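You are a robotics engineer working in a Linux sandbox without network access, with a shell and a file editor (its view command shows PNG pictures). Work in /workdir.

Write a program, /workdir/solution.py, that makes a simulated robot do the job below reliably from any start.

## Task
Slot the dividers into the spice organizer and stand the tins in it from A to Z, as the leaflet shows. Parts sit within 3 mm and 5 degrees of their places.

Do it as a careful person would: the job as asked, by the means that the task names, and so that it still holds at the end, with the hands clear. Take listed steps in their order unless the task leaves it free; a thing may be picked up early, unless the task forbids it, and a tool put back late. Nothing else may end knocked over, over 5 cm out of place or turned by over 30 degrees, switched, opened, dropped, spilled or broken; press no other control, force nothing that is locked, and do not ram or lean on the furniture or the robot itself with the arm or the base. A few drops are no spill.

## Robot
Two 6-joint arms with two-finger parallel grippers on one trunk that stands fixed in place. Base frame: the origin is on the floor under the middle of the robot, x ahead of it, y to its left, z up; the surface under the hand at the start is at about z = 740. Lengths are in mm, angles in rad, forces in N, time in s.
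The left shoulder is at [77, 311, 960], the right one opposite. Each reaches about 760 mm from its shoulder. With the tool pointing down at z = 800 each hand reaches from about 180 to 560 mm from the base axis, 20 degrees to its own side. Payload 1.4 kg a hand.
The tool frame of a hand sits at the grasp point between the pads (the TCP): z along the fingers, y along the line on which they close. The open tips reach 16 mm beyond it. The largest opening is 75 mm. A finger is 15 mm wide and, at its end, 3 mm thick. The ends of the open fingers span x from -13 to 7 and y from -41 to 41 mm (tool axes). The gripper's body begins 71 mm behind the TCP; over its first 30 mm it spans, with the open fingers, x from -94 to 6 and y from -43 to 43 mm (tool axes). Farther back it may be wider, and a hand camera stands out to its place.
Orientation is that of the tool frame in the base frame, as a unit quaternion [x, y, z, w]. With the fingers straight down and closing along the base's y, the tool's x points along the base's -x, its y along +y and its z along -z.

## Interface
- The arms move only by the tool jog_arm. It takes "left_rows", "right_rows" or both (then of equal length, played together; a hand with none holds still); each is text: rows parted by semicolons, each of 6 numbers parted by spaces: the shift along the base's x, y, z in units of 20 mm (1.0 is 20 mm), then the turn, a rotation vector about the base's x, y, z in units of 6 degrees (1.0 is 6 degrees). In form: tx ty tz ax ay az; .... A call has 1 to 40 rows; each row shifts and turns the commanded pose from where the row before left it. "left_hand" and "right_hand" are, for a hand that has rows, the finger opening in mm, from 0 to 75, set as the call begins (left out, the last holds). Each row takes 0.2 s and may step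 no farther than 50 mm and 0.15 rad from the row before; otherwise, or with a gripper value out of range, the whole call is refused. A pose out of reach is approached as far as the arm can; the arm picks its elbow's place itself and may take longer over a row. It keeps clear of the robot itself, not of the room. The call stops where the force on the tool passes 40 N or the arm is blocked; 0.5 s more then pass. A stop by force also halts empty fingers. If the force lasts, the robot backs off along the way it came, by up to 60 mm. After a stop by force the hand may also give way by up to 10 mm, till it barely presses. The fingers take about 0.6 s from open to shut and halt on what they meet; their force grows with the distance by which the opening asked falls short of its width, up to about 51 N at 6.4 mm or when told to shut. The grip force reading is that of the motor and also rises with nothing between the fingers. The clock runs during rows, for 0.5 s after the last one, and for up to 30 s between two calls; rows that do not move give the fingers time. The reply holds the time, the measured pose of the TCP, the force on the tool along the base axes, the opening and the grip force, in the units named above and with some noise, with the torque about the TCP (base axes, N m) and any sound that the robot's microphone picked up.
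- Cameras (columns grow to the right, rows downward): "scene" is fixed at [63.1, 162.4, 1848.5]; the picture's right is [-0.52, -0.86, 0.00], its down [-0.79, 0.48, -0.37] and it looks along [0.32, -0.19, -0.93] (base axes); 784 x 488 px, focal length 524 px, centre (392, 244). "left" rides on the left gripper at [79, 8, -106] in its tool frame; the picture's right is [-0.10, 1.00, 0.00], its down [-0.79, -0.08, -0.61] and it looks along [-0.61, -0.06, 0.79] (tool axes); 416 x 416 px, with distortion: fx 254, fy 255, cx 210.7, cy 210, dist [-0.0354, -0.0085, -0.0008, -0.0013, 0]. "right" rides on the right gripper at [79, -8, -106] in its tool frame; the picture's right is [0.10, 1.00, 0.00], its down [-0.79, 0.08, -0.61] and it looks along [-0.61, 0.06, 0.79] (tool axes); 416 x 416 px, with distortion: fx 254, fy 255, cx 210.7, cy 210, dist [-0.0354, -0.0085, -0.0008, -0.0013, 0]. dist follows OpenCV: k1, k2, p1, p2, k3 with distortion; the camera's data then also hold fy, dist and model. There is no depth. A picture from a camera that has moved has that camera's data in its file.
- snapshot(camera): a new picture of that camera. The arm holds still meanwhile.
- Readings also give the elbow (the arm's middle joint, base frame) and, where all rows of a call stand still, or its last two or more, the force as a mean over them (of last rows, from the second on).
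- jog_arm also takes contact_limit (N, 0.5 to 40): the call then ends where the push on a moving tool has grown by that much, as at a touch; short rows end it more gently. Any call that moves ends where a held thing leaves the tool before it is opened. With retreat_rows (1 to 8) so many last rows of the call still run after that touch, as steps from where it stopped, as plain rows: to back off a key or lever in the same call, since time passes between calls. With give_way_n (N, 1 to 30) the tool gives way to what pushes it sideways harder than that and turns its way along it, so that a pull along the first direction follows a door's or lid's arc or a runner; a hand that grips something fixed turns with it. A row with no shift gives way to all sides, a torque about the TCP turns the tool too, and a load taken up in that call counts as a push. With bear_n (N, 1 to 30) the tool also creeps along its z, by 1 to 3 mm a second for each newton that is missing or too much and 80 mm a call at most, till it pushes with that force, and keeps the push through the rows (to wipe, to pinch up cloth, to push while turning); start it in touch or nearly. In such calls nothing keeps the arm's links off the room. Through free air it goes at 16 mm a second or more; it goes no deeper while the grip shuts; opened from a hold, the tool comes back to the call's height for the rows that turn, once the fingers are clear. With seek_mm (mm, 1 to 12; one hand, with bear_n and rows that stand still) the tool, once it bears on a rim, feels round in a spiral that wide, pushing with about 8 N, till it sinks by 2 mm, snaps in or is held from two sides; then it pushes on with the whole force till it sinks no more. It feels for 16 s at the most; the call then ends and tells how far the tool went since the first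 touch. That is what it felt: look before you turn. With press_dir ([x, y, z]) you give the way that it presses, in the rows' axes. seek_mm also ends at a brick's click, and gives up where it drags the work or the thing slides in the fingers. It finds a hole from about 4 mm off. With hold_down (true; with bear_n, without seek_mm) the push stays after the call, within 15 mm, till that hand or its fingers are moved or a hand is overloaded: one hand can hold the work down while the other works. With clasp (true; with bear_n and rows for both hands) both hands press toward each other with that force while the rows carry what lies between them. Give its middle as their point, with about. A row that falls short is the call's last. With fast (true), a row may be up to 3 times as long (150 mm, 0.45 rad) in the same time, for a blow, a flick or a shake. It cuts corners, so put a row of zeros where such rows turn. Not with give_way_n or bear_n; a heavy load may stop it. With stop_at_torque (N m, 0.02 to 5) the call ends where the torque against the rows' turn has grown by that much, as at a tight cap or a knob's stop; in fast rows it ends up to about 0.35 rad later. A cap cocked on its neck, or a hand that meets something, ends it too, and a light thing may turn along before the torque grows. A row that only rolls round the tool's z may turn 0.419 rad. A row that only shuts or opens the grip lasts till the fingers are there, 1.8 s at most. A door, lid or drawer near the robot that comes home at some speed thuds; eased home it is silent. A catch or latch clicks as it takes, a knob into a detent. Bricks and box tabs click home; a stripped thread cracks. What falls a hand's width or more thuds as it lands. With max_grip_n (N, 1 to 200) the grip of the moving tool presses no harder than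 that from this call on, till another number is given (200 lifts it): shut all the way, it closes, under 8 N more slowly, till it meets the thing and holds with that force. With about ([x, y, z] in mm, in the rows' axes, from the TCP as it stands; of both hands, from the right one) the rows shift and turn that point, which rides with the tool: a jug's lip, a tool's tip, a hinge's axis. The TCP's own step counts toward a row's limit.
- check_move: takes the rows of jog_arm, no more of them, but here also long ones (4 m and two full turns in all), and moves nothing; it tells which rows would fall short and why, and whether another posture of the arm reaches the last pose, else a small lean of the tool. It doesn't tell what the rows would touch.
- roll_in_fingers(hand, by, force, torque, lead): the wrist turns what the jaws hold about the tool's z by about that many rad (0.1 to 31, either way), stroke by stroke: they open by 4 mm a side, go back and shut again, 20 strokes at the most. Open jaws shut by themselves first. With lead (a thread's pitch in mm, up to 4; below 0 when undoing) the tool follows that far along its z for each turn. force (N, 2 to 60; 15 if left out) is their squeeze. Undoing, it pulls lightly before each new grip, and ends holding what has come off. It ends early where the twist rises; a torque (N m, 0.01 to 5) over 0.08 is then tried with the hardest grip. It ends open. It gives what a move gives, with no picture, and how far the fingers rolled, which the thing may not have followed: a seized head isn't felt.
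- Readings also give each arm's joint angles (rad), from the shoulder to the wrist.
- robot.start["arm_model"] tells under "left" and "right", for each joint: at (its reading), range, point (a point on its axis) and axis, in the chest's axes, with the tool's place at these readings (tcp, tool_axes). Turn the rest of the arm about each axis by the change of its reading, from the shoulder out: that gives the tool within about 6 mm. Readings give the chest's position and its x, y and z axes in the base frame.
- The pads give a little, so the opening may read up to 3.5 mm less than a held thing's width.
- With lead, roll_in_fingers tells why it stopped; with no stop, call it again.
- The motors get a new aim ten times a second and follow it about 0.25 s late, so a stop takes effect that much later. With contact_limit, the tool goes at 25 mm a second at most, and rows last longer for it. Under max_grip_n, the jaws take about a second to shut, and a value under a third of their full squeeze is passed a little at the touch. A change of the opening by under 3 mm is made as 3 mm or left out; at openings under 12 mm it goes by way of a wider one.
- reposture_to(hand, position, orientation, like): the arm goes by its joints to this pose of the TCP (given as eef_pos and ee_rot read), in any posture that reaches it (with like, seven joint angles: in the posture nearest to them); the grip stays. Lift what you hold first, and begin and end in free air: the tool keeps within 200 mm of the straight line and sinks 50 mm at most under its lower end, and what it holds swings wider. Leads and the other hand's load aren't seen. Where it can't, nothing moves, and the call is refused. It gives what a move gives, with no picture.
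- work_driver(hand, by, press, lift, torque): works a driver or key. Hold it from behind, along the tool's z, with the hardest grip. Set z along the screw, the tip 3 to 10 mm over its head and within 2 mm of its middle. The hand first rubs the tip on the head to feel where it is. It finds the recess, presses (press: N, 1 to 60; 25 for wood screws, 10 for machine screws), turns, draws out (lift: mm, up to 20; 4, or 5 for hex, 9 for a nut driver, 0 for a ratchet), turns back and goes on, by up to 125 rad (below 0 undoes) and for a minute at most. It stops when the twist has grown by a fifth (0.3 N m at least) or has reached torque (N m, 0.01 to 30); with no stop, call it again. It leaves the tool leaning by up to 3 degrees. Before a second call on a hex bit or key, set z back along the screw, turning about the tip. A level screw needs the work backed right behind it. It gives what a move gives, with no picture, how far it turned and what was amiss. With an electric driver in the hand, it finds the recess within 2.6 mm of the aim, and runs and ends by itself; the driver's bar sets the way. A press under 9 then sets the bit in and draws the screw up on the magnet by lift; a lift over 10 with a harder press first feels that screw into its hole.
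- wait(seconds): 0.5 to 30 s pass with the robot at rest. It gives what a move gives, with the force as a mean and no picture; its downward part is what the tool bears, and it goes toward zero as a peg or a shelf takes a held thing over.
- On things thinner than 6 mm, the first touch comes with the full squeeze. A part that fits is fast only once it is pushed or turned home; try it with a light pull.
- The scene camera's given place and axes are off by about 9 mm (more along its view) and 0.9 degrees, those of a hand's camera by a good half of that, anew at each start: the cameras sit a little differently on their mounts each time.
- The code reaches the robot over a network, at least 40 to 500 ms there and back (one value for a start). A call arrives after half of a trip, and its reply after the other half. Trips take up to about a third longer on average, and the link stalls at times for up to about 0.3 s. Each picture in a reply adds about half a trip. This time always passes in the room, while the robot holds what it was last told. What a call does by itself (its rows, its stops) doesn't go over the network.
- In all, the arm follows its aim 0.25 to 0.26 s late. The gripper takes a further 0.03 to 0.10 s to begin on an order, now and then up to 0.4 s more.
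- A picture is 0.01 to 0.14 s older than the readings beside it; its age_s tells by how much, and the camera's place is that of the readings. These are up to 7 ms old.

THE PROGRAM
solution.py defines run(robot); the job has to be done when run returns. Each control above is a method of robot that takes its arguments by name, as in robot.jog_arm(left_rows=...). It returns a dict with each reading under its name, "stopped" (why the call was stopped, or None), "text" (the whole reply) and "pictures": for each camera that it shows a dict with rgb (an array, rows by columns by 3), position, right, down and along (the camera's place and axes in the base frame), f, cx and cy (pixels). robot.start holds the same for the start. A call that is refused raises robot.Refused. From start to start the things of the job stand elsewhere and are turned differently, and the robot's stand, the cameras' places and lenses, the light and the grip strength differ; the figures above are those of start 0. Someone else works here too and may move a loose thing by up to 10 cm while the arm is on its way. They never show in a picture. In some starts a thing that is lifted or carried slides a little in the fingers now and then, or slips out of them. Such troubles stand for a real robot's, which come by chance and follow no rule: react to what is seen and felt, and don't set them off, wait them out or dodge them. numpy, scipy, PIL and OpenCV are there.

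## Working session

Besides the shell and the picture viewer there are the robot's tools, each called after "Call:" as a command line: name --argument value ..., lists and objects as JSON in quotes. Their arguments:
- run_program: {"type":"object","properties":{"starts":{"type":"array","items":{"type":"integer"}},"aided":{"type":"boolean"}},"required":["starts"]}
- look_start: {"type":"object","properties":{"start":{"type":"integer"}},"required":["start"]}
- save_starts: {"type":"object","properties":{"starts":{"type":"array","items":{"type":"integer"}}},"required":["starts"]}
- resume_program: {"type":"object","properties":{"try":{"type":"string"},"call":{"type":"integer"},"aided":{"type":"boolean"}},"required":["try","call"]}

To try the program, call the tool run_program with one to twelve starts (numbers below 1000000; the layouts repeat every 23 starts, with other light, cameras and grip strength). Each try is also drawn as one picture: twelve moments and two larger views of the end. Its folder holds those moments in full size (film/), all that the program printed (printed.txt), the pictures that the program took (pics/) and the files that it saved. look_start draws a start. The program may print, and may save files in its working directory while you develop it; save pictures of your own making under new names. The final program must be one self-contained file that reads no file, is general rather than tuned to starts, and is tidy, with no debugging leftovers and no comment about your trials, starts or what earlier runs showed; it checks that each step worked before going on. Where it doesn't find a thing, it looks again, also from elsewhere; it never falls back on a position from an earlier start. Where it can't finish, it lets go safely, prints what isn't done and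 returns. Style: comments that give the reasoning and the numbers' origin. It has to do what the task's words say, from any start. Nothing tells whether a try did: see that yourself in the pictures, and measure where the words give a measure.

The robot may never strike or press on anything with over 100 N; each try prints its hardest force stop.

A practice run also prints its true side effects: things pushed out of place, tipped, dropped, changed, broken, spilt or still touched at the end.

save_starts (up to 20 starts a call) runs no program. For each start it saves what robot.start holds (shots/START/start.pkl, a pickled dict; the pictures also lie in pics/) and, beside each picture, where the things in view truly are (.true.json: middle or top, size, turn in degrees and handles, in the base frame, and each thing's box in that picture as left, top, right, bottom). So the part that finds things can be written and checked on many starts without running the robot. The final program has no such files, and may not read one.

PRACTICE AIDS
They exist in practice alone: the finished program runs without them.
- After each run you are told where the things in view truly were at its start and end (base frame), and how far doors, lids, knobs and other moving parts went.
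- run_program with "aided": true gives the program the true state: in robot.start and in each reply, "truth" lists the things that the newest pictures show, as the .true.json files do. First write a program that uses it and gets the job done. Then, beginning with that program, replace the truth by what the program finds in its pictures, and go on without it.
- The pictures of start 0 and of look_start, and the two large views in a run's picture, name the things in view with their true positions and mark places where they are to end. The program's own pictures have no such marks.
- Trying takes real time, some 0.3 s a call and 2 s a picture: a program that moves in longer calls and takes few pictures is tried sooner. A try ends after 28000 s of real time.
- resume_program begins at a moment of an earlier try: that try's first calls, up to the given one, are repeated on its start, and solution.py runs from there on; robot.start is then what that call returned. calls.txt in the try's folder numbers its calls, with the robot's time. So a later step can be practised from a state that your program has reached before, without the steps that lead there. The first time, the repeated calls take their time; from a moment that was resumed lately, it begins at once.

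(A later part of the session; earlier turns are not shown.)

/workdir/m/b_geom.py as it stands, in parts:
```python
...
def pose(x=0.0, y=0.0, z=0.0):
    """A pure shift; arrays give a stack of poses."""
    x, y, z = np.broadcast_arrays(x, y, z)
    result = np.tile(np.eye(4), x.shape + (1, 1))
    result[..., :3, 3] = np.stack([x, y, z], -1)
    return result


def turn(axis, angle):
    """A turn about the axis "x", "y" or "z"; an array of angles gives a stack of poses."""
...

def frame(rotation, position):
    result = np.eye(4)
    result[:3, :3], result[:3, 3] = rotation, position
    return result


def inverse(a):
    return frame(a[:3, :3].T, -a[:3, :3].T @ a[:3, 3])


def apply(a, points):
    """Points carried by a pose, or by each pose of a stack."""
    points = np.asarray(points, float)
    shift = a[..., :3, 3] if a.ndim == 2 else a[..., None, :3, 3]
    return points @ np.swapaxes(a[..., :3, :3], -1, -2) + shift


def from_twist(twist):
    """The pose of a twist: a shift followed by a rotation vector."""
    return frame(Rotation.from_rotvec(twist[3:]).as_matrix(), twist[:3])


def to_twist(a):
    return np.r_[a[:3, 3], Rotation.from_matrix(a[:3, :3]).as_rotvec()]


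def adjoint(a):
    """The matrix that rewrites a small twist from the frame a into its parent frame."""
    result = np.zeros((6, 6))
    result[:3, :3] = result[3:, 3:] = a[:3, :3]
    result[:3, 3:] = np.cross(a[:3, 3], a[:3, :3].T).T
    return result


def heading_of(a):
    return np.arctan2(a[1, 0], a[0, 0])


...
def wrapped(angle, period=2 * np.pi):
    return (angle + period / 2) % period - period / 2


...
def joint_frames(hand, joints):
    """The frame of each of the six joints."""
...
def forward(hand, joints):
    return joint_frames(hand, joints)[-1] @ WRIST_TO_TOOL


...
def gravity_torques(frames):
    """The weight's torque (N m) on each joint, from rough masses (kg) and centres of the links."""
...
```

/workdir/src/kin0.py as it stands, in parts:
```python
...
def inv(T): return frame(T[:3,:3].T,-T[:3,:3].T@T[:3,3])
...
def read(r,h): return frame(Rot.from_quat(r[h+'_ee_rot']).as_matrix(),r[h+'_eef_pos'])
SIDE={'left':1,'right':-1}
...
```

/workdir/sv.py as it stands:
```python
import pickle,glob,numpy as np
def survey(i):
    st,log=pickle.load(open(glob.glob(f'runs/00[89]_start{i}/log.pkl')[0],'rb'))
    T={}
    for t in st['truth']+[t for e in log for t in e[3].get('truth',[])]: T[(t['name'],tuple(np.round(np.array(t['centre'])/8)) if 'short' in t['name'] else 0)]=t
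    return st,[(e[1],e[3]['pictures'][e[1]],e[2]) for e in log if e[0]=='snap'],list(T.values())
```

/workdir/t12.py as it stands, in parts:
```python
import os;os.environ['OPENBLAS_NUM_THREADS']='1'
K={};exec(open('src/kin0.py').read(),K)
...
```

```bash
cd /workdir && cat > m/c_vision.py <<'E'


# ---------------------------------------------------------------- pictures and edge fitting

def nominal_mount(hand):
    """The camera's pose in the tool frame, as the task gives it."""
    s = SIDE[hand]
    axes = [[-0.0971 * s, -0.787, -0.6092], [0.9953, -0.077 * s, -0.0592 * s], [0, -0.6121, 0.7908]]
    return frame(Rotation.from_matrix(axes).as_matrix(), [79.4, 7.75 * s, -106.3])


# Corners of a finger in the tool frame, y counted outward from its pad, measured in the hand's own
# pictures: the pad's tip, the outer edge that faces the camera, and the pad's far edge.
FINGER_TIP = np.array([[3.7, 0.2, 16.1], [-6.2, 0.0, 15.4]])
FINGER_OUTER = np.array([[5.5, 2.2, 16.0], [5.1, 7.5, -11.2], [5.7, 22.9, -49.4], [12.0, 18.8, -59.9]])
FINGER_INNER = np.array([[-6.2, 0.0, 15.4], [-21.9, 0.1, -3.0], [-40.4, 1.5, -23.1], [-55.5, 2.5, -40.2]])
FINGER_ROOT = np.array([[6.0, 0.0, -71.0], [6.0, 24.0, -71.0], [-80.0, 0.0, -71.0], [-70.0, 24.0, -71.0]])
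FINGER_CORNERS = np.vstack([FINGER_TIP, FINGER_OUTER, FINGER_INNER, FINGER_ROOT])


def on_finger(points, opening, side):
    return (points + [0, opening / 2, 0]) * [1, side, 1]


def corners_of(low, high):
    return np.array(list(product(*zip(low, high))), float)


class Picture:
    """A picture of a hand's camera, with the joint readings and the opening it was taken at."""

    def __init__(self, arm, data, opening):
        self.arm, self.opening = arm, opening
        self.raw = cv2.GaussianBlur(np.asarray(data["rgb"], np.float32), (0, 0), 0.5)
        self.focal = np.array([data["f"], data.get("fy", data["f"])])
        self.centre = np.array([data["cx"], data["cy"]]) - 0.3      # fits best with pixels counted from 0
        self.lens = data.get("dist", [0.0] * 5)
        axes = Rotation.from_matrix(np.transpose([data["right"], data["down"], data["along"]])).as_matrix()
        self.joints = joints_for(arm.hand, frame(axes, data["position"]) @ inverse(nominal_mount(arm.hand)))
        self.develop()

    def develop(self):
        """Work out all that depends on the arm's calibration."""
        self.rgb = self.raw * self.arm.white.astype(np.float32)
        self.tool = self.arm.tool_at(self.joints)
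        self.camera = self.tool @ self.arm.mount
        self.covered = np.zeros(self.raw.shape[:2], np.uint8)
        for side in (1, -1):
            self.cover(on_finger(FINGER_CORNERS, self.opening, side))
        self.cover(corners_of((-94, -47, -90), (9, 47, -63)))

    def cover(self, corners):
        """Leave out the pixels behind a convex solid that is given in the tool frame."""
        pixels = self.project(apply(inverse(self.arm.mount), corners))
        hull = cv2.convexHull(np.round(pixels).astype(np.int32))
        cv2.fillConvexPoly(self.covered, hull, 1)
        cv2.polylines(self.covered, [hull], True, 1, 6)

    def project(self, points):
        """Pixels of points in the camera's frame."""
        depth = np.maximum(points[..., 2], 1.0)
        x, y = points[..., 0] / depth, points[..., 1] / depth
        k1, k2, p1, p2, k3 = self.lens
        r = np.minimum(x * x + y * y, 2.0)       # beyond the picture's corner the polynomial folds back
        gain = 1 + r * (k1 + r * (k2 + r * k3))
        bent = np.stack([x * gain + 2 * p1 * x * y + p2 * (r + 2 * x * x),
                         y * gain + p1 * (r + 2 * y * y) + 2 * p2 * x * y], -1)
        return bent * self.focal + self.centre

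    def pixels_of(self, points):
        return self.project(apply(inverse(self.camera), points))

    def sample(self, pixels, image=None, outside=None):
        """Interpolated values at an array of pixels with two leading axes."""
        border = cv2.BORDER_REPLICATE if outside is None else cv2.BORDER_CONSTANT
        return cv2.remap(self.rgb if image is None else image, pixels.astype(np.float32), None, cv2.INTER_LINEAR,
                         borderMode=border, borderValue=outside or 0)

    def shows(self, pixels, border=3):
        """Which pixels lie in the picture and beside the gripper."""
        height, width = self.covered.shape
        column, row = np.moveaxis(np.clip(pixels, -1, width + height).astype(int), -1, 0)
        inside = (column >= border) & (row >= border) & (column < width - border) & (row < height - border)
        return inside & (self.covered[row * inside, column * inside] == 0)


def hidden_by(blocks, eye, points):
    """Which points lie behind one of the axis-aligned blocks, each given as (low corner, high corner)."""
    if len(blocks) == 0:
        return np.zeros(len(points), bool)
    blocks, sight = np.asarray(blocks, float), (eye - points + 1e-9)[:, None]
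    low = (blocks[:, 0] + 0.05 - points[:, None]) / sight
    high = (blocks[:, 1] - 0.05 - points[:, None]) / sight
    enter, leave = np.minimum(low, high).max(2), np.maximum(low, high).min(2)
    return ((leave > np.maximum(enter, 0)) & (enter < 1)).any(1)


def along_lines(lines, step, margin=1.2):
    """Edge samples (point, direction, way to the thing's own side) on lines (start, end, that way)."""
    samples = []
    for start, end, inward in lines:
        span = np.subtract(end, start, dtype=float)
        length = np.linalg.norm(span)
        for at in np.linspace(margin, length - margin, max(2, int((length - 2 * margin) / step) + 1)):
            samples.append([start + span * at / length, span / length, inward])
    return np.array(samples, float)


def steps_in(profiles):
    """The change over two pixels, along profiles that are sampled every half pixel."""
    return profiles[:, 4:] - profiles[:, :-4]


def brightness_of(profiles):
    return profiles.mean((1, 2))[:, None] + 15


@dataclass
class Fit:
    pose: np.ndarray             # of the thing, in the camera's frame
    information: np.ndarray      # of a twist in the thing's frame, for edge errors of one pixel
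    support: float               # how many edge samples were found where the pose has them
    share: float                 # the same as a share of those that should be seen


def scan_edges(picture, where, shape, reach):
    """For the shape's visible edges: the edge strength across each, and how a twist moves each in the picture."""
    edges = shape.edges(inverse(where)[:3, 3])
    points = apply(where, edges[:, 0])
    pixels = picture.project(points)
    along, inward = (picture.project(apply(where, edges[:, 0] + 0.5 * edges[:, k])) - pixels for k in (1, 2))
    length = np.linalg.norm(along, axis=1)
    keep = picture.shows(pixels) & (points[:, 2] > 20) & (length > 0.08)
    offsets = np.arange(-reach - 1, reach + 1.01, 0.5)
    if not keep.any():
        return offsets[2:-2], np.zeros((0, len(offsets) - 4)), np.zeros((0, 6))
    points, pixels, along = points[keep], pixels[keep], along[keep] / length[keep, None]
    normals = along[:, ::-1] * [-1, 1]
    normals *= np.sign((inward[keep] * normals).sum(1))[:, None]
    lines = pixels[:, None] + offsets[:, None] * normals[:, None]
    profiles = sum(picture.sample(lines + k * along[:, None]) for k in (-1, 0, 1)) / 3
    strength = shape.strength(profiles) * picture.shows(lines[:, 2:-2], border=1)
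    slope = normals * picture.focal / points[:, 2:]
    slope = np.c_[slope, -(slope * points[:, :2]).sum(1) / points[:, 2]] @ where[:3, :3]
    return offsets[2:-2], strength, np.c_[slope, np.cross(edges[keep, 0], slope)]


def search_edges(picture, where, shape, spread, reach=26, tries=1200):
    """The random twist from the spread that lays the shape best on edges, by narrowing draws."""
    offsets, strength, motion = scan_edges(picture, where, shape, reach)
    random = np.random.default_rng(0)
    draws = random.normal(size=(tries, spread.shape[1]))
    for blur in (4, 3, 2, 1.5, 1):
        smooth = gaussian_filter1d(np.minimum(strength, 1.5), 2 * blur, axis=1, mode="constant") * blur
        at = np.clip(np.rint(2 * (draws @ (motion @ spread).T + reach)).astype(int), 0, len(offsets) - 1)
        score = smooth[np.arange(len(smooth)), at].sum(1) - 0.3 * (draws ** 2).sum(1)
        best = draws[np.argsort(-score)[:40]]
        scatter = random.normal(size=(tries, 40)) @ (best - best.mean(0)) / np.sqrt(80)
        draws = np.vstack([best, best[random.integers(0, 40, tries)] + scatter])
    return best[0]


def fit_edges(picture, guess, shape, spread, search=False, reaches=(6, 4, 3, 2, 2)):
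    """Lay a shape on the picture's edges. The columns of spread are the twists of one standard deviation."""
    state = search_edges(picture, guess, shape, spread) if search else np.zeros(spread.shape[1])
    for reach in reaches:
        offsets, strength, motion = scan_edges(picture, guess @ from_twist(spread @ state), shape, reach)
        before, middle, after = strength[:, :-2], strength[:, 1:-1], strength[:, 2:]
        peaks = middle * ((middle > before) & (middle >= after))
        pick = np.arange(len(peaks)), (peaks * np.exp(-(offsets[1:-1] / reach) ** 2)).argmax(1)
        curve = np.minimum(before[pick] - 2 * middle[pick] + after[pick], -1e-6)
        found = offsets[1:-1][pick[1]] + np.clip(0.25 * (before[pick] - after[pick]) / curve, -0.5, 0.5)
        trust, slopes, step = np.minimum(peaks[pick], 1) ** 2, motion @ spread, np.zeros_like(state)
        for k in range(8):
            weights = trust / (1 + ((found - slopes @ step) / max(0.5 * reach * 0.75 ** k, 0.6)) ** 2) ** 2
            step = np.linalg.solve(slopes.T @ (slopes * weights[:, None]) + np.eye(len(state)),
                                   slopes.T @ (weights * found) - state)
        state = state + step
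    return Fit(guess @ from_twist(spread @ state), motion.T @ (motion * weights[:, None]), weights.sum(),
               weights.sum() / max(len(weights), 1))


def spread_of(shift, turn_degrees):
    return np.diag(np.r_[np.broadcast_to(shift, 3), np.broadcast_to(turn_degrees, 3) * DEG])


def colour_ratios(rgb):
    """log(red / green) and log(green / blue): they tell a colour whatever its shading."""
    logs = np.log(np.asarray(rgb, np.float32) + 6)
    return logs[..., :2] - logs[..., 1:]


# ---------------------------------------------------------------- the shapes that are fitted

class FingerShape:
    """The outline of both fingers in the tool frame."""

    def __init__(self, opening):
        lines = []
        for side in (1, -1):
            for outline, inward in ((FINGER_OUTER[:3], (0, -side, 0)), (FINGER_INNER, (0, side, 0)),
                                    (FINGER_TIP, (0, 0, -1))):
                corners = on_finger(outline, opening, side)
                lines += [(a, b, inward) for a, b in zip(corners, corners[1:])]
        self.samples = along_lines(lines, 2.8)

    def edges(self, eye):
        return self.samples

    @staticmethod
    def strength(profiles):
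        return np.maximum(-steps_in(profiles.mean(2)), 0) / brightness_of(profiles) / 0.2


class BoxShape:
    """The organizer's rim, grooves and foot; contents are blocks that may hide them."""

    def __init__(self, contents=()):
        self.blocks, lines = [((*-BOX_HALF, BOX_FEET), (*BOX_HALF, BOX_FLOOR)), *contents], []
        for axis, side in product((0, 1), (1, -1)):
            def at(along, out, z):
                return np.array([along, side * out, z] if axis else [side * out, along, z])

            def block(a, b):
                return np.minimum(a, b), np.maximum(a, b)

            outer, end = BOX_HALF[axis], BOX_HALF[1 - axis]
            back, inner = outer - BOX_WALL, outer - BOX_WALL - GROOVE_DEPTH
            self.blocks.append(block(at(-end, back, BOX_FEET), at(end, outer, BOX_RIM)))
            lines += [(at(-end, outer, BOX_RIM), at(end, outer, BOX_RIM), at(0, -1, 0)),
                      (at(-end, outer, BOX_FEET), at(end, outer, BOX_FEET), (0, 0, 1))]
            grooves = GROOVES if axis else np.zeros(1)
            corner = end - BOX_WALL - GROOVE_DEPTH
            for a, b in zip([-corner, *grooves + GROOVE_HALF], [*grooves - GROOVE_HALF, corner]):
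                self.blocks.append(block(at(a, inner, BOX_FEET), at(b, back + 1, BOX_RIM)))
                lines.append((at(a, inner, BOX_RIM), at(b, inner, BOX_RIM), at(0, 1, 0)))
            for groove, way in product(grooves, (1, -1)):
                lip = at(groove + way * GROOVE_HALF, inner, BOX_RIM)
                lines += [(lip, lip + at(0, GROOVE_DEPTH, 0), at(way, 0, 0)), (lip, lip - [0, 0, 36], at(way, 0, 0))]
        for x, y in product((1, -1), (1, -1)):
            lines.append(((*BOX_HALF * [x, y], BOX_FEET), (*BOX_HALF * [x, y], BOX_RIM), (-x, -y, 0)))
        self.samples = along_lines(lines, 4.0)

    def edges(self, eye):
        return self.samples[~hidden_by(self.blocks, eye, self.samples[:, 0])]

    @staticmethod
    def strength(profiles):
        """Wood is redder than what lies around it, and its lit faces more so than its shaded ones."""
        return np.maximum(steps_in(profiles[..., 0] - 0.75 * profiles[..., 2]), 0) / brightness_of(profiles) / 0.2
E
cat > m/d_calib.py <<'E'


# ---------------------------------------------------------------- calibration of an arm

class Calibration:
    """Where the tool and its camera truly are for given joint readings.

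    The unknowns: an offset of each joint, the sag of four joints under load, the camera's seat on
    its mount, the arm's height over the table, and the organizer's place (x, y, heading).
    """
    OFFSETS, SAG, SEAT, HEIGHT, BOX = slice(0, 6), slice(6, 10), slice(10, 16), 16, slice(17, 20)
    PRIOR = np.r_[np.array([1, 1, 1, 3, 3, 3]) * DEG, np.array([0.15, 0.15, 0.6, 0.6]) * DEG,
                  3, 3, 6, np.full(3, 0.5 * DEG), 5, 40, 40, 8 * DEG]
    JOINT_PLAY = 0.08 * DEG      # what the model leaves unexplained from one pose to the next

    def __init__(self, hand):
        self.hand = hand
        self.values, self.covariance = np.zeros(len(self.PRIOR)), np.diag(self.PRIOR ** 2)
        self.base = np.eye(4)            # lines this arm's world up with the other arm's
        self.white = np.ones(3)
        self.finger_fit, self.box_guess, self.box_fits = None, np.eye(4), []

    @property
    def mount(self):
        return nominal_mount(self.hand) @ from_twist(self.values[self.SEAT])

    @property
    def root(self):
        return self.base @ pose(z=self.values[self.HEIGHT])

    @property
    def box(self):
        x, y, heading = self.values[self.BOX]
        return self.base @ self.box_guess @ pose(x, y) @ turn("z", heading)

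    def joint_errors(self, joints):
        torques = gravity_torques(joint_frames(self.hand, joints))
        return self.values[self.OFFSETS] + np.r_[0, self.values[self.SAG], 0] * torques

    def tool_at(self, joints):
        return self.root @ forward(self.hand, joints + self.joint_errors(joints))

    def joints_for(self, tool):
        """The joint readings at which the tool truly has this pose (or stack of poses)."""
        true = joints_for(self.hand, inverse(self.root) @ tool)
        if true.ndim > 1:        # near enough for a check of reach
            return true - self.values[self.OFFSETS]
        return true - self.joint_errors(true - self.joint_errors(true))

    def sensitivity(self, joints, thing):
        """How the unknowns, and single joints, shift the camera against a thing, as twists in the thing's frame."""
        frames = joint_frames(self.hand, joints + self.joint_errors(joints))
        seen = inverse(thing) @ self.root
        by_joint = np.transpose([adjoint(seen @ at)[:, 3 + "xyz".index(axis)] for at, axis in zip(frames, JOINT_AXES)])
        by_seat = adjoint(seen @ frames[-1] @ WRIST_TO_TOOL @ self.mount)
        by_box = -np.eye(6)[:, [0, 1, 5]]
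        return np.c_[by_joint, (by_joint * gravity_torques(frames))[:, 1:5], by_seat, np.eye(6)[:, 2], by_box], by_joint

    def box_spread(self, joints):
        """How far the organizer may appear from where it is expected, in the form that fit_edges takes."""
        slopes, _ = self.sensitivity(joints, self.box)
        return np.linalg.cholesky(slopes @ self.covariance @ slopes.T + spread_of(1.5, 0.4) ** 2)

    def solve(self):
        """Robust least squares over the fit of the fingers and all fits of the organizer."""
        for _ in range(6):
            terms = []
            if self.finger_fit is not None:
                slopes = np.zeros((6, len(self.values)))
                slopes[:, self.SEAT] = adjoint(self.mount)
                terms.append((to_twist(self.mount @ self.finger_fit.pose), slopes, self.finger_fit,
                              spread_of(0.3, 0.2) ** 2))
            for joints, fit in self.box_fits:
                slopes, by_joint = self.sensitivity(joints, self.box)
                error = to_twist(inverse(self.box) @ self.tool_at(joints) @ self.mount @ fit.pose)
                terms.append((error, slopes, fit, by_joint @ by_joint.T * self.JOINT_PLAY ** 2))
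            normal, pull = np.diag(self.PRIOR ** -2.0), -self.values / self.PRIOR ** 2
            for error, slopes, fit, floor in terms:
                noise = np.linalg.inv(fit.information + np.linalg.inv(spread_of(50, 20) ** 2)) + floor
                doubt = error @ np.linalg.solve(noise + slopes @ self.covariance @ slopes.T, error)
                weight = np.linalg.inv(noise) / max(1, doubt / 25)
                normal += slopes.T @ weight @ slopes
                pull -= slopes.T @ weight @ error
            self.covariance = np.linalg.inv(normal)
            self.values = self.values + self.covariance @ pull

    def learn_white(self, pictures):
        """The table is grey and fills most of the work area, so its median colour gives the cast."""
        x, y = np.meshgrid(np.arange(250, 800, 10), np.arange(-650, 450, 10))
        colours = []
        for picture in pictures:
            pixels = picture.pixels_of(np.stack([x, y, np.full(x.shape, TABLE_Z)], -1))
            colours.append(picture.sample(pixels, picture.raw)[picture.shows(pixels)])
        ratios = colour_ratios(np.vstack(colours))
        cast = np.median(ratios, 0)
        for width in (0.2, 0.12, 0.08):
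            cast = np.median(ratios[np.linalg.norm(ratios - cast, axis=1) < width], 0)
        self.white = np.exp([-cast[0], 0, cast[1]])

    def learn_fingers(self, pictures):
        """In the mean of several pictures only the fingers stay sharp; they show the camera's seat."""
        mean = pictures[0]
        mean.rgb, mean.covered = np.mean([p.rgb for p in pictures], 0), np.zeros_like(mean.covered)
        guess = inverse(nominal_mount(self.hand))
        spread = adjoint(inverse(guess)) @ np.diag(self.PRIOR[self.SEAT])
        fit = fit_edges(mean, guess, FingerShape(mean.opening), spread, search=True)
        if fit.share > 0.4:
            self.finger_fit = fit
            self.solve()

    def learn_box(self, picture):
        """Add a picture of the empty organizer; tells whether it was found near its expected place."""
        picture.develop()
        fit = fit_edges(picture, inverse(picture.camera) @ self.box, EMPTY_BOX, self.box_spread(picture.joints),
                        search=True, reaches=(10, 6, 4, 3, 2, 2))
        if fit.support < 90 or fit.share < 0.4:
            return False
        self.box_fits.append((picture.joints, fit))
        self.solve()
        return True
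E
cat > m/e_find.py <<'E'


# ---------------------------------------------------------------- finding things

EMPTY_BOX = BoxShape()
MAP_X, MAP_Y = (100.0, 900.0), (-850.0, 560.0)      # the part of the table that is searched


def table_grid(step, z):
    x, y = np.meshgrid(np.arange(*MAP_X, step), np.arange(*MAP_Y, step), indexing="ij")
    return np.stack([x, y, np.full(x.shape, z)], -1)


def likeness(rgb, ratios, widths):
    """1 for the colour with these ratios, falling to 0 for others."""
    return np.exp(-0.5 * (((colour_ratios(rgb) - ratios) / widths) ** 2).sum(-1))


BOX_WOOD, DIVIDER_WOOD = (0.24, 0.62), (0.5, 0.75)      # colour ratios of the two woods


def guess_box(picture):
    """The place where the organizer's outline best fits yellow wood in this picture, and its score."""
    step = 6.0
    grid = table_grid(step, TABLE_Z + 0.7 * BOX_RIM)
    pixels = picture.pixels_of(grid)
    wood = np.minimum(2 * likeness(picture.sample(pixels), BOX_WOOD, (0.11, 0.2)), 1)
    votes = ((wood - 0.4) * picture.shows(pixels)).astype(np.float32)
    around = np.stack(np.meshgrid(*[np.arange(-40, 41) * step] * 2, indexing="ij"), -1)
    best = (0.0, None)
    for heading in np.arange(0, 180, 4) * DEG:
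        outside = (np.abs(around @ turn("z", heading)[:2, :2]) - BOX_HALF).max(-1)
        outline = (outside < 4) - 0.7 * ((outside > 10) & (outside < 34))
        score = cv2.filter2D(votes, -1, outline.astype(np.float32), borderType=cv2.BORDER_CONSTANT)
        at = np.unravel_index(score.argmax(), score.shape)
        if score[at] > best[0]:
            best = (score[at], pose(*grid[at][:2], TABLE_Z) @ turn("z", heading))
    return best
E
cat > dv.py <<'E'
import os;os.environ['OPENBLAS_NUM_THREADS']='1'
import glob,pickle,sys,time
for f in sorted(glob.glob('/workdir/m/[a-y]_*.py')): exec(compile(open(f).read(),f,'exec'))
np.set_printoptions(precision=2,suppress=True,linewidth=190)
cv2.setNumThreads(1)
from sv import survey
def big(p,s=1,g=1): return cv2.resize((255*(np.clip(p.rgb[...,::-1],0,255)/255)**g).astype(np.uint8),None,fx=s,fy=s,interpolation=cv2.INTER_CUBIC)
def dots(im,uv,s=1,col=(0,255,0),r=10):
    for u in np.reshape(uv,(-1,2)):
        if abs(u).max()<3000: cv2.circle(im,(int((u[0]+.5)*s*16-8),int((u[1]+.5)*s*16-8)),r,col,-1,cv2.LINE_AA,4)
def show(im,p,T,shape,s=1,col=(0,255,0),r=10): dots(im,p.project(apply(T,shape.edges(inverse(T)[:3,3])[:,0])),s,col,r)
def txt(im,t,at=(4,16)): cv2.putText(im,str(t),at,0,.5,(0,0,0),3);cv2.putText(im,str(t),at,0,.5,(0,255,255),1)
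def grid(ims,n,name='s'):
    ims=list(ims)
    while len(ims)%n: ims.append(np.zeros_like(ims[0]))
    cv2.imwrite(f'/workdir/v/{name}.png',np.vstack([np.hstack(ims[i:i+n]) for i in range(0,len(ims),n)]))
def tw(T): return to_twist(T)*[1,1,1,57.3,57.3,57.3]
def tpose(t): return pose(t['centre'][0],t['centre'][1],t['foot_top_z'][0])@turn('z',t['yaw']*DEG)
E
cat > t13.py <<'E'
from dv import *
ims=[]
for i in range(23,46):
    st,V,T=survey(i);O=tpose(T[0])
    for h in SIDE:
        t0=time.time()
        c=Calibration(h);P=[Picture(c,p,r[h+'_gripper_width']) for cam,p,r in V if cam==h]
        c.learn_white(P);[p.develop() for p in P];c.learn_fingers(P);[p.develop() for p in P]
        G=[guess_box(p) for p in P];order=np.argsort([-g[0] for g in G])
        c.box_guess=G[order[0]][1];res=[]
        for k in order:
            if G[k][0]<60 : break
            ok=c.learn_box(P[k]);res.append((int(k),int(G[k][0]),ok and (int(c.box_fits[-1][1].support),round(float(c.box_fits[-1][1].share),2))))
        e=tw(inverse(O)@c.box)
        print(i,h[0],c.white[[0,2]],'%.2f'%(c.finger_fit.share if c.finger_fit else 0),e[:2].round(0),wrapped(e[5],180).round(1),res,'%.1fs'%(time.time()-t0))
        if i<27:
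            p=P[order[0]];p.develop();im=big(p);im[p.covered>0,2]+=60;show(im,p,inverse(p.camera)@c.box,EMPTY_BOX);show(im,p,inverse(c.mount),FingerShape(p.opening),col=(0,255,255));ims.append(im)
grid(ims,4)
E
python t13.py
```

```text
23 l [0.99 1.05] 0.85 [-1. -3.] 1.1 [(2, 776, False), (3, 332, False), (1, 261, (99, 0.5)), (0, 149, False), (6, 78, False), (4, 75, False), (5, 74, False)] 1.2s
23 r [0.99 1.06] 0.82 [-2. -6.] -0.4 [(2, 824, (354, 0.54)), (1, 744, (275, 0.44)), (0, 365, (186, 0.54)), (6, 264, (132, 0.52)), (3, 148, (105, 0.66)), (4, 77, False), (5, 71, False)] 1.3s
24 l [1.   1.08] 0.88 [-2. 10.] 0.6 [(3, 744, (291, 0.55)), (2, 724, (309, 0.53)), (1, 498, (203, 0.48)), (0, 153, False), (6, 77, False), (4, 74, False), (5, 74, False)] 1.2s
24 r [1.  1.1] 0.84 [ 5. -5.] -0.1 [(2, 880, (392, 0.54)), (1, 665, (295, 0.5)), (3, 550, (277, 0.68)), (0, 368, (150, 0.53)), (6, 312, (162, 0.57)), (4, 218, (122, 0.64)), (5, 63, False)] 1.4s
25 l [0.96 1.09] 0.91 [-1. 13.] -0.6 [(2, 779, (328, 0.49)), (3, 598, (254, 0.55)), (1, 489, (199, 0.44)), (0, 229, False), (6, 77, False), (4, 75, False), (5, 72, False)] 1.2s
25 r [0.96 1.11] 0.87 [  3. -12.] -0.5 [(2, 822, (317, 0.49)), (3, 662, (296, 0.62)), (1, 648, False), (0, 249, False), (6, 188, (100, 0.52)), (4, 125, False), (5, 68, False)] 1.3s
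26 l [0.99 1.04] 0.90 [-9. 12.] 0.8 [(3, 875, (416, 0.57)), (2, 672, (342, 0.53)), (1, 572, (218, 0.44)), (4, 203, (107, 0.6)), (0, 193, False), (6, 75, False), (5, 70, False)] 1.3s
26 r [1.02 1.03] 0.91 [5. 6.] 0.2 [(3, 852, (375, 0.57)), (2, 820, (304, 0.46)), (1, 664, False), (4, 344, (150, 0.59)), (0, 239, (112, 0.57)), (6, 171, False), (5, 69, False)] 1.3s
27 l [0.95 1.14] 0.87 [ 0. 11.] 0.7 [(3, 675, (283, 0.61)), (2, 669, (337, 0.55)), (1, 386, (132, 0.52)), (0, 154, False), (4, 78, False), (6, 75, False), (5, 74, False)] 1.2s
27 r [1.03 1.08] 0.84 [-2. -3.] -0.6 [(2, 853, (395, 0.59)), (1, 795, (340, 0.51)), (3, 379, (189, 0.65)), (0, 376, (162, 0.54)), (6, 219, (102, 0.6)), (4, 77, False), (5, 73, False)] 1.4s
28 l [0.97 1.09] 0.90 [ 4. 10.] 0.3 [(2, 748, (324, 0.49)), (1, 609, (252, 0.54)), (3, 497, (170, 0.53)), (0, 88, False), (6, 76, False), (5, 71, False), (4, 70, False)] 1.3s
28 r [1.02 1.08] 0.89 [-7. -6.] -0.2 [(2, 856, (520, 0.72)), (1, 567, (310, 0.6)), (3, 490, (246, 0.74)), (4, 198, (99, 0.61)), (0, 150, False), (6, 95, False), (5, 72, False)] 1.3s
29 l [0.96 1.04] 0.87 [ -6. -24.] -1.9 [(2, 855, (328, 0.47)), (1, 484, False), (3, 133, False), (0, 94, False), (6, 77, False), (5, 73, False), (4, 73, False)] 1.1s
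29 r [0.89 1.14] 0.81 [-3. -1.] -0.0 [(2, 651, (286, 0.49)), (1, 504, (220, 0.44)), (0, 183, (97, 0.44)), (6, 83, False), (3, 82, False), (4, 78, False), (5, 72, False)] 1.2s
30 l [1.   1.02] 0.91 [4. 4.] -0.7 [(2, 728, (279, 0.49)), (3, 498, (226, 0.55)), (1, 305, (128, 0.49)), (0, 94, False), (6, 77, False), (4, 73, False), (5, 72, False)] 1.2s
30 r [0.98 1.06] 0.86 [1. 0.] -0.5 [(2, 843, (440, 0.66)), (1, 679, (351, 0.59)), (6, 443, (239, 0.61)), (0, 408, (172, 0.6)), (3, 279, (176, 0.74)), (4, 151, (137, 0.66)), (5, 70, False)] 1.4s
31 l [0.97 1.07] 0.91 [2. 3.] 0.1 [(2, 743, (285, 0.47)), (3, 602, (203, 0.5)), (1, 500, (193, 0.47)), (0, 111, False), (4, 77, False), (6, 77, False), (5, 71, False)] 1.2s
31 r [0.98 1.08] 0.89 [ 2. -8.] -0.1 [(2, 862, (387, 0.58)), (3, 624, (320, 0.71)), (1, 591, (238, 0.52)), (0, 340, (184, 0.58)), (6, 287, (156, 0.61)), (4, 210, (129, 0.69)), (5, 70, False)] 1.4s
32 l [0.92 1.13] 0.85 [ 1. 14.] 0.3 [(2, 804, (344, 0.47)), (1, 397, (168, 0.49)), (3, 289, (163, 0.65)), (0, 97, False), (6, 77, False), (5, 73, False), (4, 70, False)] 1.2s
32 r [0.95 1.13] 0.85 [ -1. -14.] 0.1 [(2, 876, (397, 0.58)), (1, 671, (305, 0.58)), (3, 391, (183, 0.66)), (0, 304, (182, 0.6)), (6, 214, (114, 0.7)), (4, 78, False), (5, 72, False)] 1.3s
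33 l [0.95 1.08] 0.89 [-8. -2.] 0.9 [(2, 636, (228, 0.48)), (1, 459, (179, 0.42)), (3, 373, (150, 0.51)), (0, 92, False), (6, 77, False), (4, 73, False), (5, 72, False)] 1.2s
33 r [0.88 1.14] 0.87 [4. 5.] -0.2 [(1, 825, (297, 0.41)), (2, 640, (239, 0.49)), (3, 285, (138, 0.69)), (0, 235, (117, 0.64)), (6, 84, False), (4, 77, False), (5, 73, False)] 1.2s
34 l [0.96 1.11] 0.86 [-11.  12.] 1.2 [(2, 718, (225, 0.45)), (3, 393, (129, 0.48)), (1, 279, (90, 0.41)), (0, 98, False), (6, 77, False), (4, 75, False), (5, 72, False)] 1.2s
34 r [0.99 1.11] 0.82 [  5. -18.] -0.6 [(2, 861, (388, 0.61)), (1, 714, (381, 0.61)), (6, 467, (228, 0.57)), (0, 452, (185, 0.61)), (3, 284, (148, 0.68)), (4, 121, (103, 0.66)), (5, 64, False)] 1.5s
35 l [0.95 1.13] 0.87 [ 4. -0.] -1.3 [(2, 787, False), (3, 285, (109, 0.49)), (1, 217, False), (0, 96, False), (6, 77, False), (4, 74, False), (5, 73, False)] 1.1s
35 r [0.95 1.13] 0.82 [-2. -6.] -0.0 [(2, 757, (343, 0.59)), (1, 640, (323, 0.54)), (0, 445, (154, 0.46)), (6, 296, (109, 0.46)), (4, 86, False), (3, 86, False), (5, 65, False)] 1.2s
36 l [0.93 1.1 ] 0.88 [  4. -13.] -0.6 [(2, 865, (348, 0.54)), (1, 645, (191, 0.48)), (3, 567, (237, 0.65)), (0, 247, (138, 0.59)), (6, 147, False), (4, 91, False), (5, 73, False)] 1.2s
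36 r [0.92 1.15] 0.88 [4. 1.] -0.4 [(2, 856, (276, 0.4)), (1, 506, False), (3, 469, (151, 0.5)), (0, 122, False), (6, 86, False), (4, 77, False), (5, 73, False)] 1.1s
37 l [0.88 1.17] 0.89 [-2. -4.] 0.7 [(3, 835, (321, 0.46)), (2, 657, (231, 0.44)), (1, 487, False), (0, 248, False), (4, 219, False), (6, 88, False), (5, 72, False)] 1.2s
37 r [0.95 1.09] 0.84 [ 5. -5.] -0.1 [(3, 832, (361, 0.55)), (2, 749, (321, 0.51)), (1, 589, (228, 0.51)), (4, 312, (135, 0.65)), (0, 261, (116, 0.54)), (6, 183, (102, 0.63)), (5, 67, False)] 1.4s
38 l [0.97 1.09] 0.88 [ -5. -12.] -0.2 [(1, 679, (245, 0.46)), (2, 669, (277, 0.42)), (3, 639, (229, 0.44)), (0, 95, False), (6, 76, False), (4, 75, False), (5, 71, False)] 1.2s
38 r [0.96 1.07] 0.87 [ 2. 13.] -0.2 [(3, 744, (279, 0.55)), (2, 730, (305, 0.47)), (1, 520, False), (4, 329, (135, 0.5)), (0, 288, False), (6, 220, False), (5, 72, False)] 1.3s
39 l [0.94 1.16] 0.90 [11. -9.] -1.4 [(2, 597, (278, 0.47)), (3, 512, (227, 0.52)), (1, 439, False), (0, 262, False), (6, 77, False), (4, 73, False), (5, 70, False)] 1.2s
39 r [0.97 1.12] 0.88 [0. 4.] -0.1 [(2, 786, (326, 0.55)), (1, 689, (335, 0.54)), (0, 446, (200, 0.54)), (3, 385, (195, 0.64)), (6, 341, (152, 0.62)), (4, 164, (92, 0.57)), (5, 72, False)] 1.4s
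40 l [1.04 1.  ] 0.84 [-3. -3.] 0.6 [(3, 821, (367, 0.56)), (2, 459, (218, 0.59)), (1, 336, (111, 0.5)), (0, 224, False), (6, 90, False), (4, 76, False), (5, 72, False)] 1.2s
40 r [1.   1.02] 0.87 [ 1. 17.] -0.2 [(2, 821, (438, 0.61)), (1, 596, (307, 0.54)), (3, 512, (297, 0.69)), (0, 380, (178, 0.57)), (6, 354, (194, 0.6)), (4, 328, (171, 0.69)), (5, 65, False)] 1.4s
41 l [0.94 1.12] 0.89 [ 4. -6.] -0.1 [(2, 657, (240, 0.41)), (3, 514, (204, 0.48)), (1, 394, False), (0, 254, False), (6, 77, False), (4, 75, False), (5, 72, False)] 1.3s
41 r [0.91 1.12] 0.89 [1. 4.] 0.7 [(2, 730, (265, 0.49)), (1, 629, (266, 0.44)), (0, 518, False), (6, 458, (158, 0.44)), (3, 369, (157, 0.54)), (4, 271, (103, 0.5)), (5, 68, False)] 1.4s
42 l [0.93 1.11] 0.90 [-3.  1.] -0.6 [(3, 851, (389, 0.59)), (2, 700, (334, 0.51)), (1, 577, False), (0, 325, False), (4, 119, False), (5, 75, False), (6, 75, False)] 1.2s
42 r [0.95 1.09] 0.89 [-1.  3.] -0.1 [(2, 783, (298, 0.46)), (3, 753, (291, 0.53)), (1, 532, False), (0, 330, False), (4, 252, (115, 0.61)), (6, 185, (92, 0.48)), (5, 66, False)] 1.3s
43 l [1.   1.04] 0.89 [-4. -6.] 0.2 [(2, 778, (255, 0.44)), (3, 350, (130, 0.53)), (1, 208, False), (0, 94, False), (6, 77, False), (4, 75, False), (5, 73, False)] 1.2s
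43 r [1.01 1.03] 0.91 [  3. -27.] -0.2 [(2, 836, (369, 0.58)), (1, 639, (381, 0.61)), (6, 484, (230, 0.55)), (0, 462, (218, 0.57)), (3, 304, (154, 0.69)), (4, 143, (107, 0.63)), (5, 70, False)] 1.5s
44 l [0.97 1.08] 0.89 [-3.  1.] 0.8 [(3, 842, (440, 0.67)), (2, 622, (364, 0.62)), (1, 589, (239, 0.54)), (0, 259, False), (4, 124, False), (6, 77, False), (5, 74, False)] 1.3s
44 r [0.99 1.08] 0.85 [3. 2.] -0.0 [(2, 818, (363, 0.55)), (3, 757, (394, 0.71)), (1, 622, (212, 0.43)), (0, 265, (92, 0.6)), (4, 196, (105, 0.62)), (6, 119, False), (5, 76, False)] 1.5s
45 l [0.96 1.08] 0.86 [-5. -9.] 0.3 [(3, 711, (286, 0.58)), (2, 418, (261, 0.53)), (1, 318, False), (0, 137, False), (6, 81, False), (4, 75, False), (5, 66, False)] 1.3s
45 r [0.96 1.07] 0.86 [ 5. 13.] 0.1 [(2, 825, (369, 0.54)), (1, 647, (283, 0.47)), (3, 416, (221, 0.66)), (0, 400, (183, 0.52)), (6, 362, (164, 0.53)), (4, 214, (140, 0.67)), (5, 69, False)] 1.5s
```

View /workdir/v/s.png

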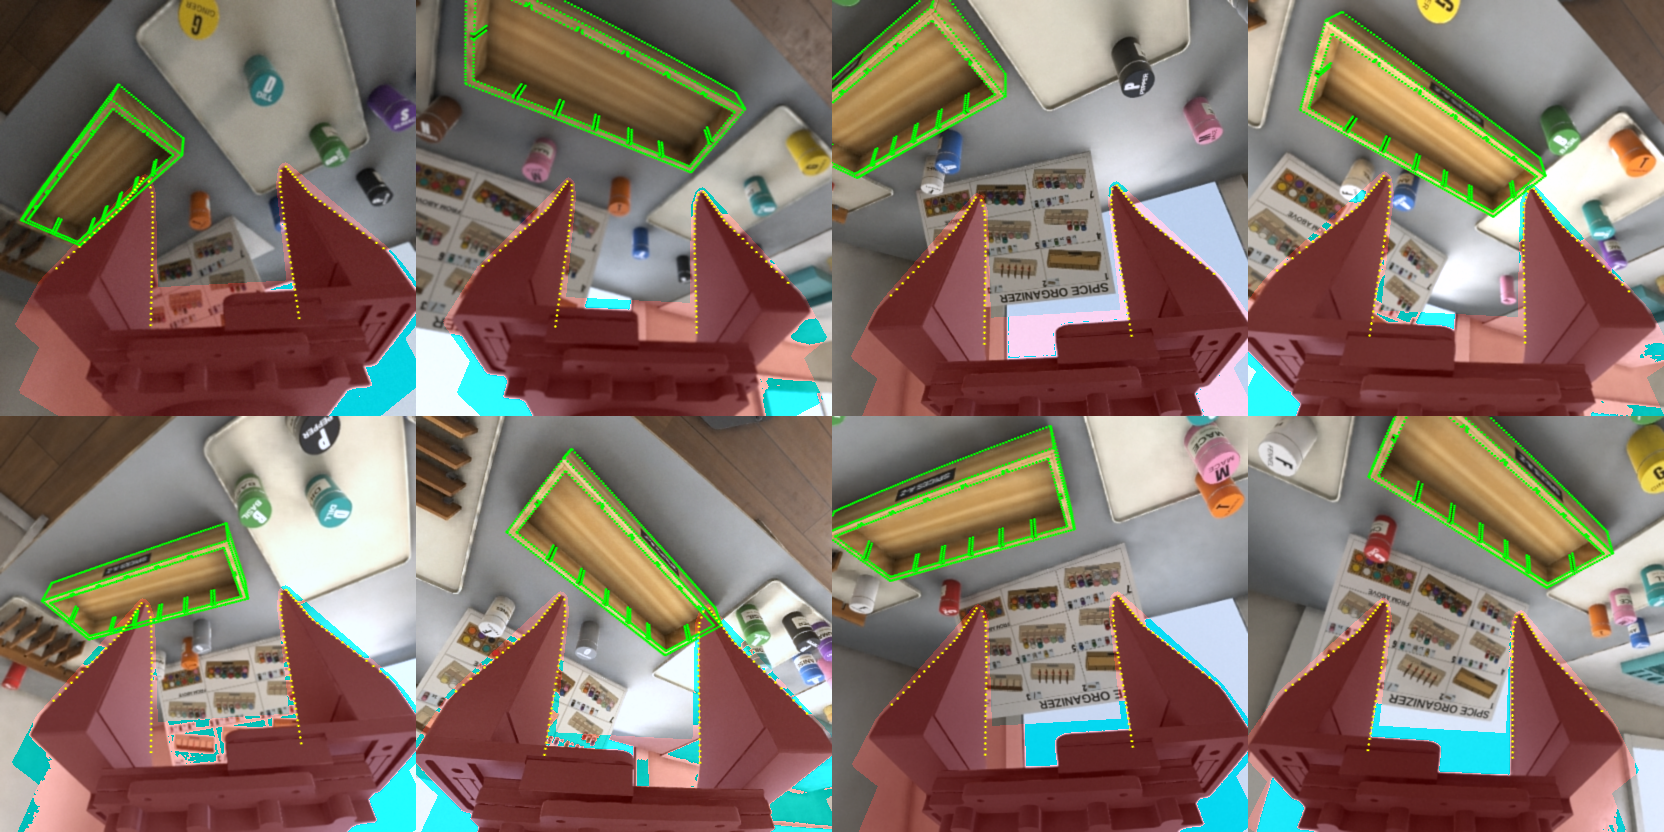

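```bash
cd /workdir && python - <<'E'
import re
s=open('m/c_vision.py').read()
s=s.replace('''        return self.project(apply(inverse(self.camera), points))
''','''        """Pixels of points in the world; those behind the camera land far outside."""
        local = apply(inverse(self.camera), points)
        return np.where(local[..., 2:] > 20, self.project(local), -1000.0)
''')
s+='''

class DividerShape:
    """A divider's upper face and its outline: short ones are notched from above, the long one from below."""

    def __init__(self, long):
        self.half = half = LONG_HALF if long else SHORT_HALF
        notches = GROOVES if long else np.zeros(1)
        pieces = list(zip([-half, *notches + NOTCH_HALF], [*notches - NOTCH_HALF, half]))
        middle, top, t = DIVIDER_HEIGHT / 2, DIVIDER_HEIGHT, DIVIDER_HALF
        spans = [(a, b, 0, middle) if long else (a, b, middle, top) for a, b in pieces]
        spans.append((-half, half, middle, top) if long else (-half, half, 0, middle))
        self.blocks = [((a, -t, low), (b, t, high)) for a, b, low, high in spans]
        upper, outline = [], []
        for (a, b), s in product([(-half, half)] if long else pieces, (1, -1)):
            upper += [((a, s * t, top), (b, s * t, top), (0, -s, 0)),
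                      ((b if s > 0 else a, -t, top), (b if s > 0 else a, t, top), (-s, 0, 0))]
        for (a, b), s in product(pieces if long else [(-half, half)], (1, -1)):
            outline += [((a, s * t, 0), (b, s * t, 0), (0, -s, 1))]
        for e, s in product((1, -1), (1, -1)):
            outline += [((e * half, s * t, 0), (e * half, s * t, top), (-e, -s, 0))]
            outline += [((x + e * NOTCH_HALF, s * t, 0 if long else middle),
                         (x + e * NOTCH_HALF, s * t, middle if long else top), (e, -s, 0)) for x in notches]
        outline += [((e * half, -t, 0), (e * half, t, 0), (-e, 0, 1)) for e in (1, -1)]
        self.upper, self.outline = along_lines(upper, 3.0), along_lines(outline, 3.0)

    def edges(self, eye):
        # An edge is part of the outline where just one of its two faces is turned to the eye.
        facing = ((eye - self.outline[:, 0]) * self.outline[:, 2] < 0).sum(1)
        samples = np.vstack([self.upper, self.outline[facing == 1]])
        return samples[~hidden_by(self.blocks, eye, samples[:, 0])]

    @staticmethod
    def strength(profiles):
        """The dividers' wood has more red for its green than the tray, the fingers or the organizer."""
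        return np.maximum(steps_in(profiles[..., 0] - 1.3 * profiles[..., 1]), 0) / brightness_of(profiles) / 0.12
'''
open('m/c_vision.py','w').write(s)
s=open('m/d_calib.py').read()
s=s.replace('fit.share < 0.4:\n            return False','fit.share < 0.33:\n            return False')
open('m/d_calib.py','w').write(s)
s=open('m/e_find.py').read()
s=s.replace("EMPTY_BOX = BoxShape()\n","EMPTY_BOX, SHORT_SHAPE, LONG_SHAPE = BoxShape(), DividerShape(long=False), DividerShape(long=True)\n")
s+='''

def seen_on(pictures, maps, grid):
    """The mean of per-picture maps at the points of a grid, and how many pictures show each point."""
    total, count = np.zeros(grid.shape[:2], np.float32), np.zeros(grid.shape[:2], np.float32)
    for picture, image in zip(pictures, maps):
        pixels = picture.pixels_of(grid)
        weight = picture.shows(pixels) * np.minimum(1, (350 / np.linalg.norm(grid - picture.camera[:3, 3], axis=-1)) ** 3)
        total += weight * picture.sample(pixels, image)
        count += weight
    return total / (count + 0.05), count


def bar_scores(image, step, half_length, half_width, flank):
    """For each point of a map the best match with a bar that has empty flanks, and that bar's heading."""
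    size = int((half_length + 2 * flank) / step) + 1
    around = np.stack(np.meshgrid(*[np.arange(-size, size + 1) * step] * 2, indexing="ij"), -1)
    best, headings = np.zeros(image.shape, np.float32), np.zeros(image.shape)
    for heading in np.arange(0, np.pi, min(3 / half_length, 0.06)):
        along, across = np.moveaxis(np.abs(around @ turn("z", heading)[:2, :2]), -1, 0)
        core = np.clip(half_width + step / 2 - across, 0, step) * (along < half_length)
        sides = (np.abs(across - half_width - flank) < flank / 2) & (along < half_length)
        ends = (across < half_width + step / 2) & (along > half_length + 2) & (along < half_length + 2 * flank)
        bar = core / core.sum() - sides / sides.sum() - 0.3 * ends / ends.sum()
        score = cv2.filter2D(image, -1, bar.astype(np.float32), borderType=cv2.BORDER_CONSTANT)
        headings[score > best] = heading
        best = np.maximum(best, score)
    return best, headings


def standing_dividers(pictures, height=TRAY_FLOOR):
    """Poses of the long and of the short dividers that stand upright, the clearest first."""
    step = 2.5
    maps = [np.minimum(2 * likeness(p.rgb, DIVIDER_WOOD, (0.13, 0.3)), 1).astype(np.float32) for p in pictures]
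    # Only where a divider stands is there red wood at every height.
    grids = [table_grid(step, TABLE_Z + height + z) for z in (12, 25, 38)]
    wood = np.min([seen_on(pictures, maps, grid)[0] for grid in grids], 0)
    found = {}
    for half, most in ((LONG_HALF, 1), (SHORT_HALF, 5)):
        score, headings = bar_scores(wood, step, half, DIVIDER_HALF, 8.0)
        found[half] = []
        while len(found[half]) < most and score.max() > 0.3:
            at = np.unravel_index(score.argmax(), score.shape)
            place = pose(*grids[0][at][:2], TABLE_Z + height) @ turn("z", headings[at])
            found[half].append((place, score[at]))
            near = (np.abs(apply(inverse(place), grids[0])[..., :2]) < [half + 10, 12]).all(-1)
            score[near] = wood[near] = 0
    return found[LONG_HALF], found[SHORT_HALF]
'''
open('m/e_find.py','w').write(s)
E
cat > t14.py <<'E'
from dv import *
out={}
for i in range(23,46):
    st,V,T=survey(i);O=tpose(T[0]);A={};PP={}
    for h in ('right','left'):
        c=Calibration(h);P=[Picture(c,p,r[h+'_gripper_width']) for cam,p,r in V if cam==h]
        c.learn_white(P);[p.develop() for p in P];c.learn_fingers(P);[p.develop() for p in P]
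        G=[guess_box(p) for p in P];order=np.argsort([-g[0] for g in G])
        c.box_guess=G[order[0]][1]
        for k in order:
            if G[k][0]>130: c.learn_box(P[k])
        B=c.box
        if abs(wrapped(heading_of(B)-heading_of(O)))>1.5: B=B@turn('z',np.pi)
        c.base=O@inverse(B);[p.develop() for p in P];A[h]=c;PP[h]=P
    out[i]=(A,PP,T)
pickle.dump({i:({h:(c.values,c.base,c.white,c.box_guess) for h,c in A.items()}) for i,(A,PP,T) in out.items()},open('cal.pkl','wb'))
E
cat >> dv.py <<'E'
def calibrated(i):
    st,V,T=survey(i);C=pickle.load(open('/workdir/cal.pkl','rb'))[i];A={};P={}
    for h in C:
        c=A[h]=Calibration(h);c.values,c.base,c.white,c.box_guess=C[h]
        P[h]=[Picture(c,p,r[h+'_gripper_width']) for cam,p,r in V if cam==h]
    return A,P,T
E
python t14.py
cat > t15.py <<'E'
from dv import *
ims=[]
for i in range(23,46):
    A,P,T=calibrated(i);t0=time.time()
    L,S=standing_dividers(P['right'])
    def err(f,name):
        ts=[tpose(t) for t in T if name in t['name']];e=min((tw(inverse(t)@f[0]) for t in ts),key=lambda e:np.hypot(*e[:2]))
        return '(%.0f %.0f %.0f|%.2f)'%(e[0],e[1],wrapped(heading_of(f[0])-heading_of(ts[0]),np.pi)/DEG,f[1])
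    print(i,[err(f,'long') for f in L],*[err(f,'short') for f in S],'%.1fs'%(time.time()-t0))
    if i<27:
        p=P['right'][0];im=big(p,2)
        for fs,sh in ((L,LONG_SHAPE),(S,SHORT_SHAPE)):
            for f in fs:
                r=fit_edges(p,inverse(p.camera)@f[0],sh,spread_of((5,3,2),(0.5,0.5,2)));show(im,p,r.pose,sh,2);print('   ',tw(inverse(f[0])@p.camera@r.pose),r.share)
        ims.append(im[:640])
grid(ims,2)
E
python t15.py
```

```text
23 [] 2.1s
24 ['(-1 0 1|0.47)'] (-2 -6 1|0.53) (-468 -7 89|0.46) (-205 44 1|0.38) (-0 -2 1|0.34) (-2 -3 1|0.33) 2.1s
    [ 0.22  1.46 -0.51  0.37 -0.03 -0.44] 0.5004306787638179
    [-1.1  -1.89  0.64  0.02 -0.02 -0.31] 0.32077638105453615
    [-0. -0. -0.  0.  0.  0.] 0.0
    [ 0.51 -0.28  0.16  0.    0.04  0.68] 0.16401807587744463
    [ 0.23 -0.21 -0.23  0.12  0.04 -0.92] 0.39006540327982364
    [-1.51 -1.52 -0.06 -0.04  0.05 -0.89] 0.3580250141995213
25 [] (-470 -10 77|0.52) (-0 0 1|0.37) 2.1s
    [-0.  0.  0.  0.  0.  0.] 0.0
    [ 0.54 -0.2  -0.03  0.01 -0.   -0.37] 0.4715351312867648
26 ['(75 402 85|0.31)'] (1 -6 0|0.41) (-2 -4 0|0.39) (-0 -5 0|0.32) 2.2s
    [-0.26 -0.51  0.22 -0.    0.01  0.24] 0.1744693825494635
    [-1.45 -1.34  0.65  0.03  0.    0.03] 0.40738563566656183
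    [-2.92 -1.85  0.07 -0.03  0.04  0.1 ] 0.2315195261220458
    [-3.11  1.67 -0.89 -0.02  0.02  0.12] 0.21765048939103926
27 ['(0 0 1|0.37)'] (-2 -2 1|0.51) (-448 -6 80|0.41) (0 2 1|0.38) (0 2 1|0.31) (0 0 1|0.31) 2.1s
28 ['(58 449 -43|0.31)'] (-616 115 -19|0.40) 2.2s
29 [] (0 -2 1|0.39) (0 -0 1|0.36) (0 0 1|0.32) 2.1s
30 ['(0 -1 0|0.57)'] (-464 85 84|0.43) (-195 106 -4|0.39) (-410 116 -1|0.31) (-2 -1 2|0.31) 2.1s
31 ['(-4 1 1|0.30)'] (-2 -2 1|0.44) (-1 -1 1|0.33) 2.0s
32 ['(54 393 88|0.46)'] (0 -2 1|0.53) (0 -2 1|0.51) (108 -4 -90|0.49) (0 -2 1|0.47) (-562 83 -20|0.43) 2.0s
33 [] (-358 151 37|0.30) (-1 -4 0|0.30) 1.9s
34 ['(3 2 0|0.64)'] (-3 -1 1|0.43) (2 1 1|0.40) (-2 0 1|0.39) (-3 -0 -2|0.36) (-504 64 83|0.33) 1.9s
35 ['(-1 0 1|0.52)'] (-380 -14 50|0.50) (0 -1 1|0.49) (-335 -0 50|0.44) (0 0 -2|0.40) (0 -3 1|0.38) 2.0s
36 [] (110 -0 -90|0.31) 2.0s
37 [] (0 -2 1|0.46) (-468 123 -41|0.38) (1 -0 1|0.33) (-475 30 86|0.33) (1 -2 1|0.31) 2.0s
38 [] (2 2 1|0.38) (0 -1 1|0.31) (110 3 -88|0.30) 2.0s
39 ['(-2 3 1|0.34)'] (0 -2 1|0.36) (-422 16 62|0.34) 2.1s
40 ['(-3 1 1|0.42)'] (-0 -3 0|0.44) (2 -3 0|0.35) (-400 36 3|0.33) (-450 -8 88|0.33) 2.1s
41 ['(-4 0 -0|0.48)'] 2.1s
42 [] (0 -2 1|0.43) (0 -2 1|0.34) (0 -3 1|0.33) (-290 116 -63|0.33) (-450 -4 86|0.32) 2.1s
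43 ['(-2 0 1|0.55)'] (0 -2 1|0.34) (-578 234 -47|0.33) (0 2 1|0.32) (-592 219 -47|0.31) 2.0s
44 [] (-0 -3 1|0.31) 1.9s
45 ['(94 411 86|0.48)'] (0 -4 1|0.50) (108 -16 -90|0.48) (109 -12 -90|0.42) (-1 0 -2|0.34) (-1 -2 1|0.33) 2.0s
```

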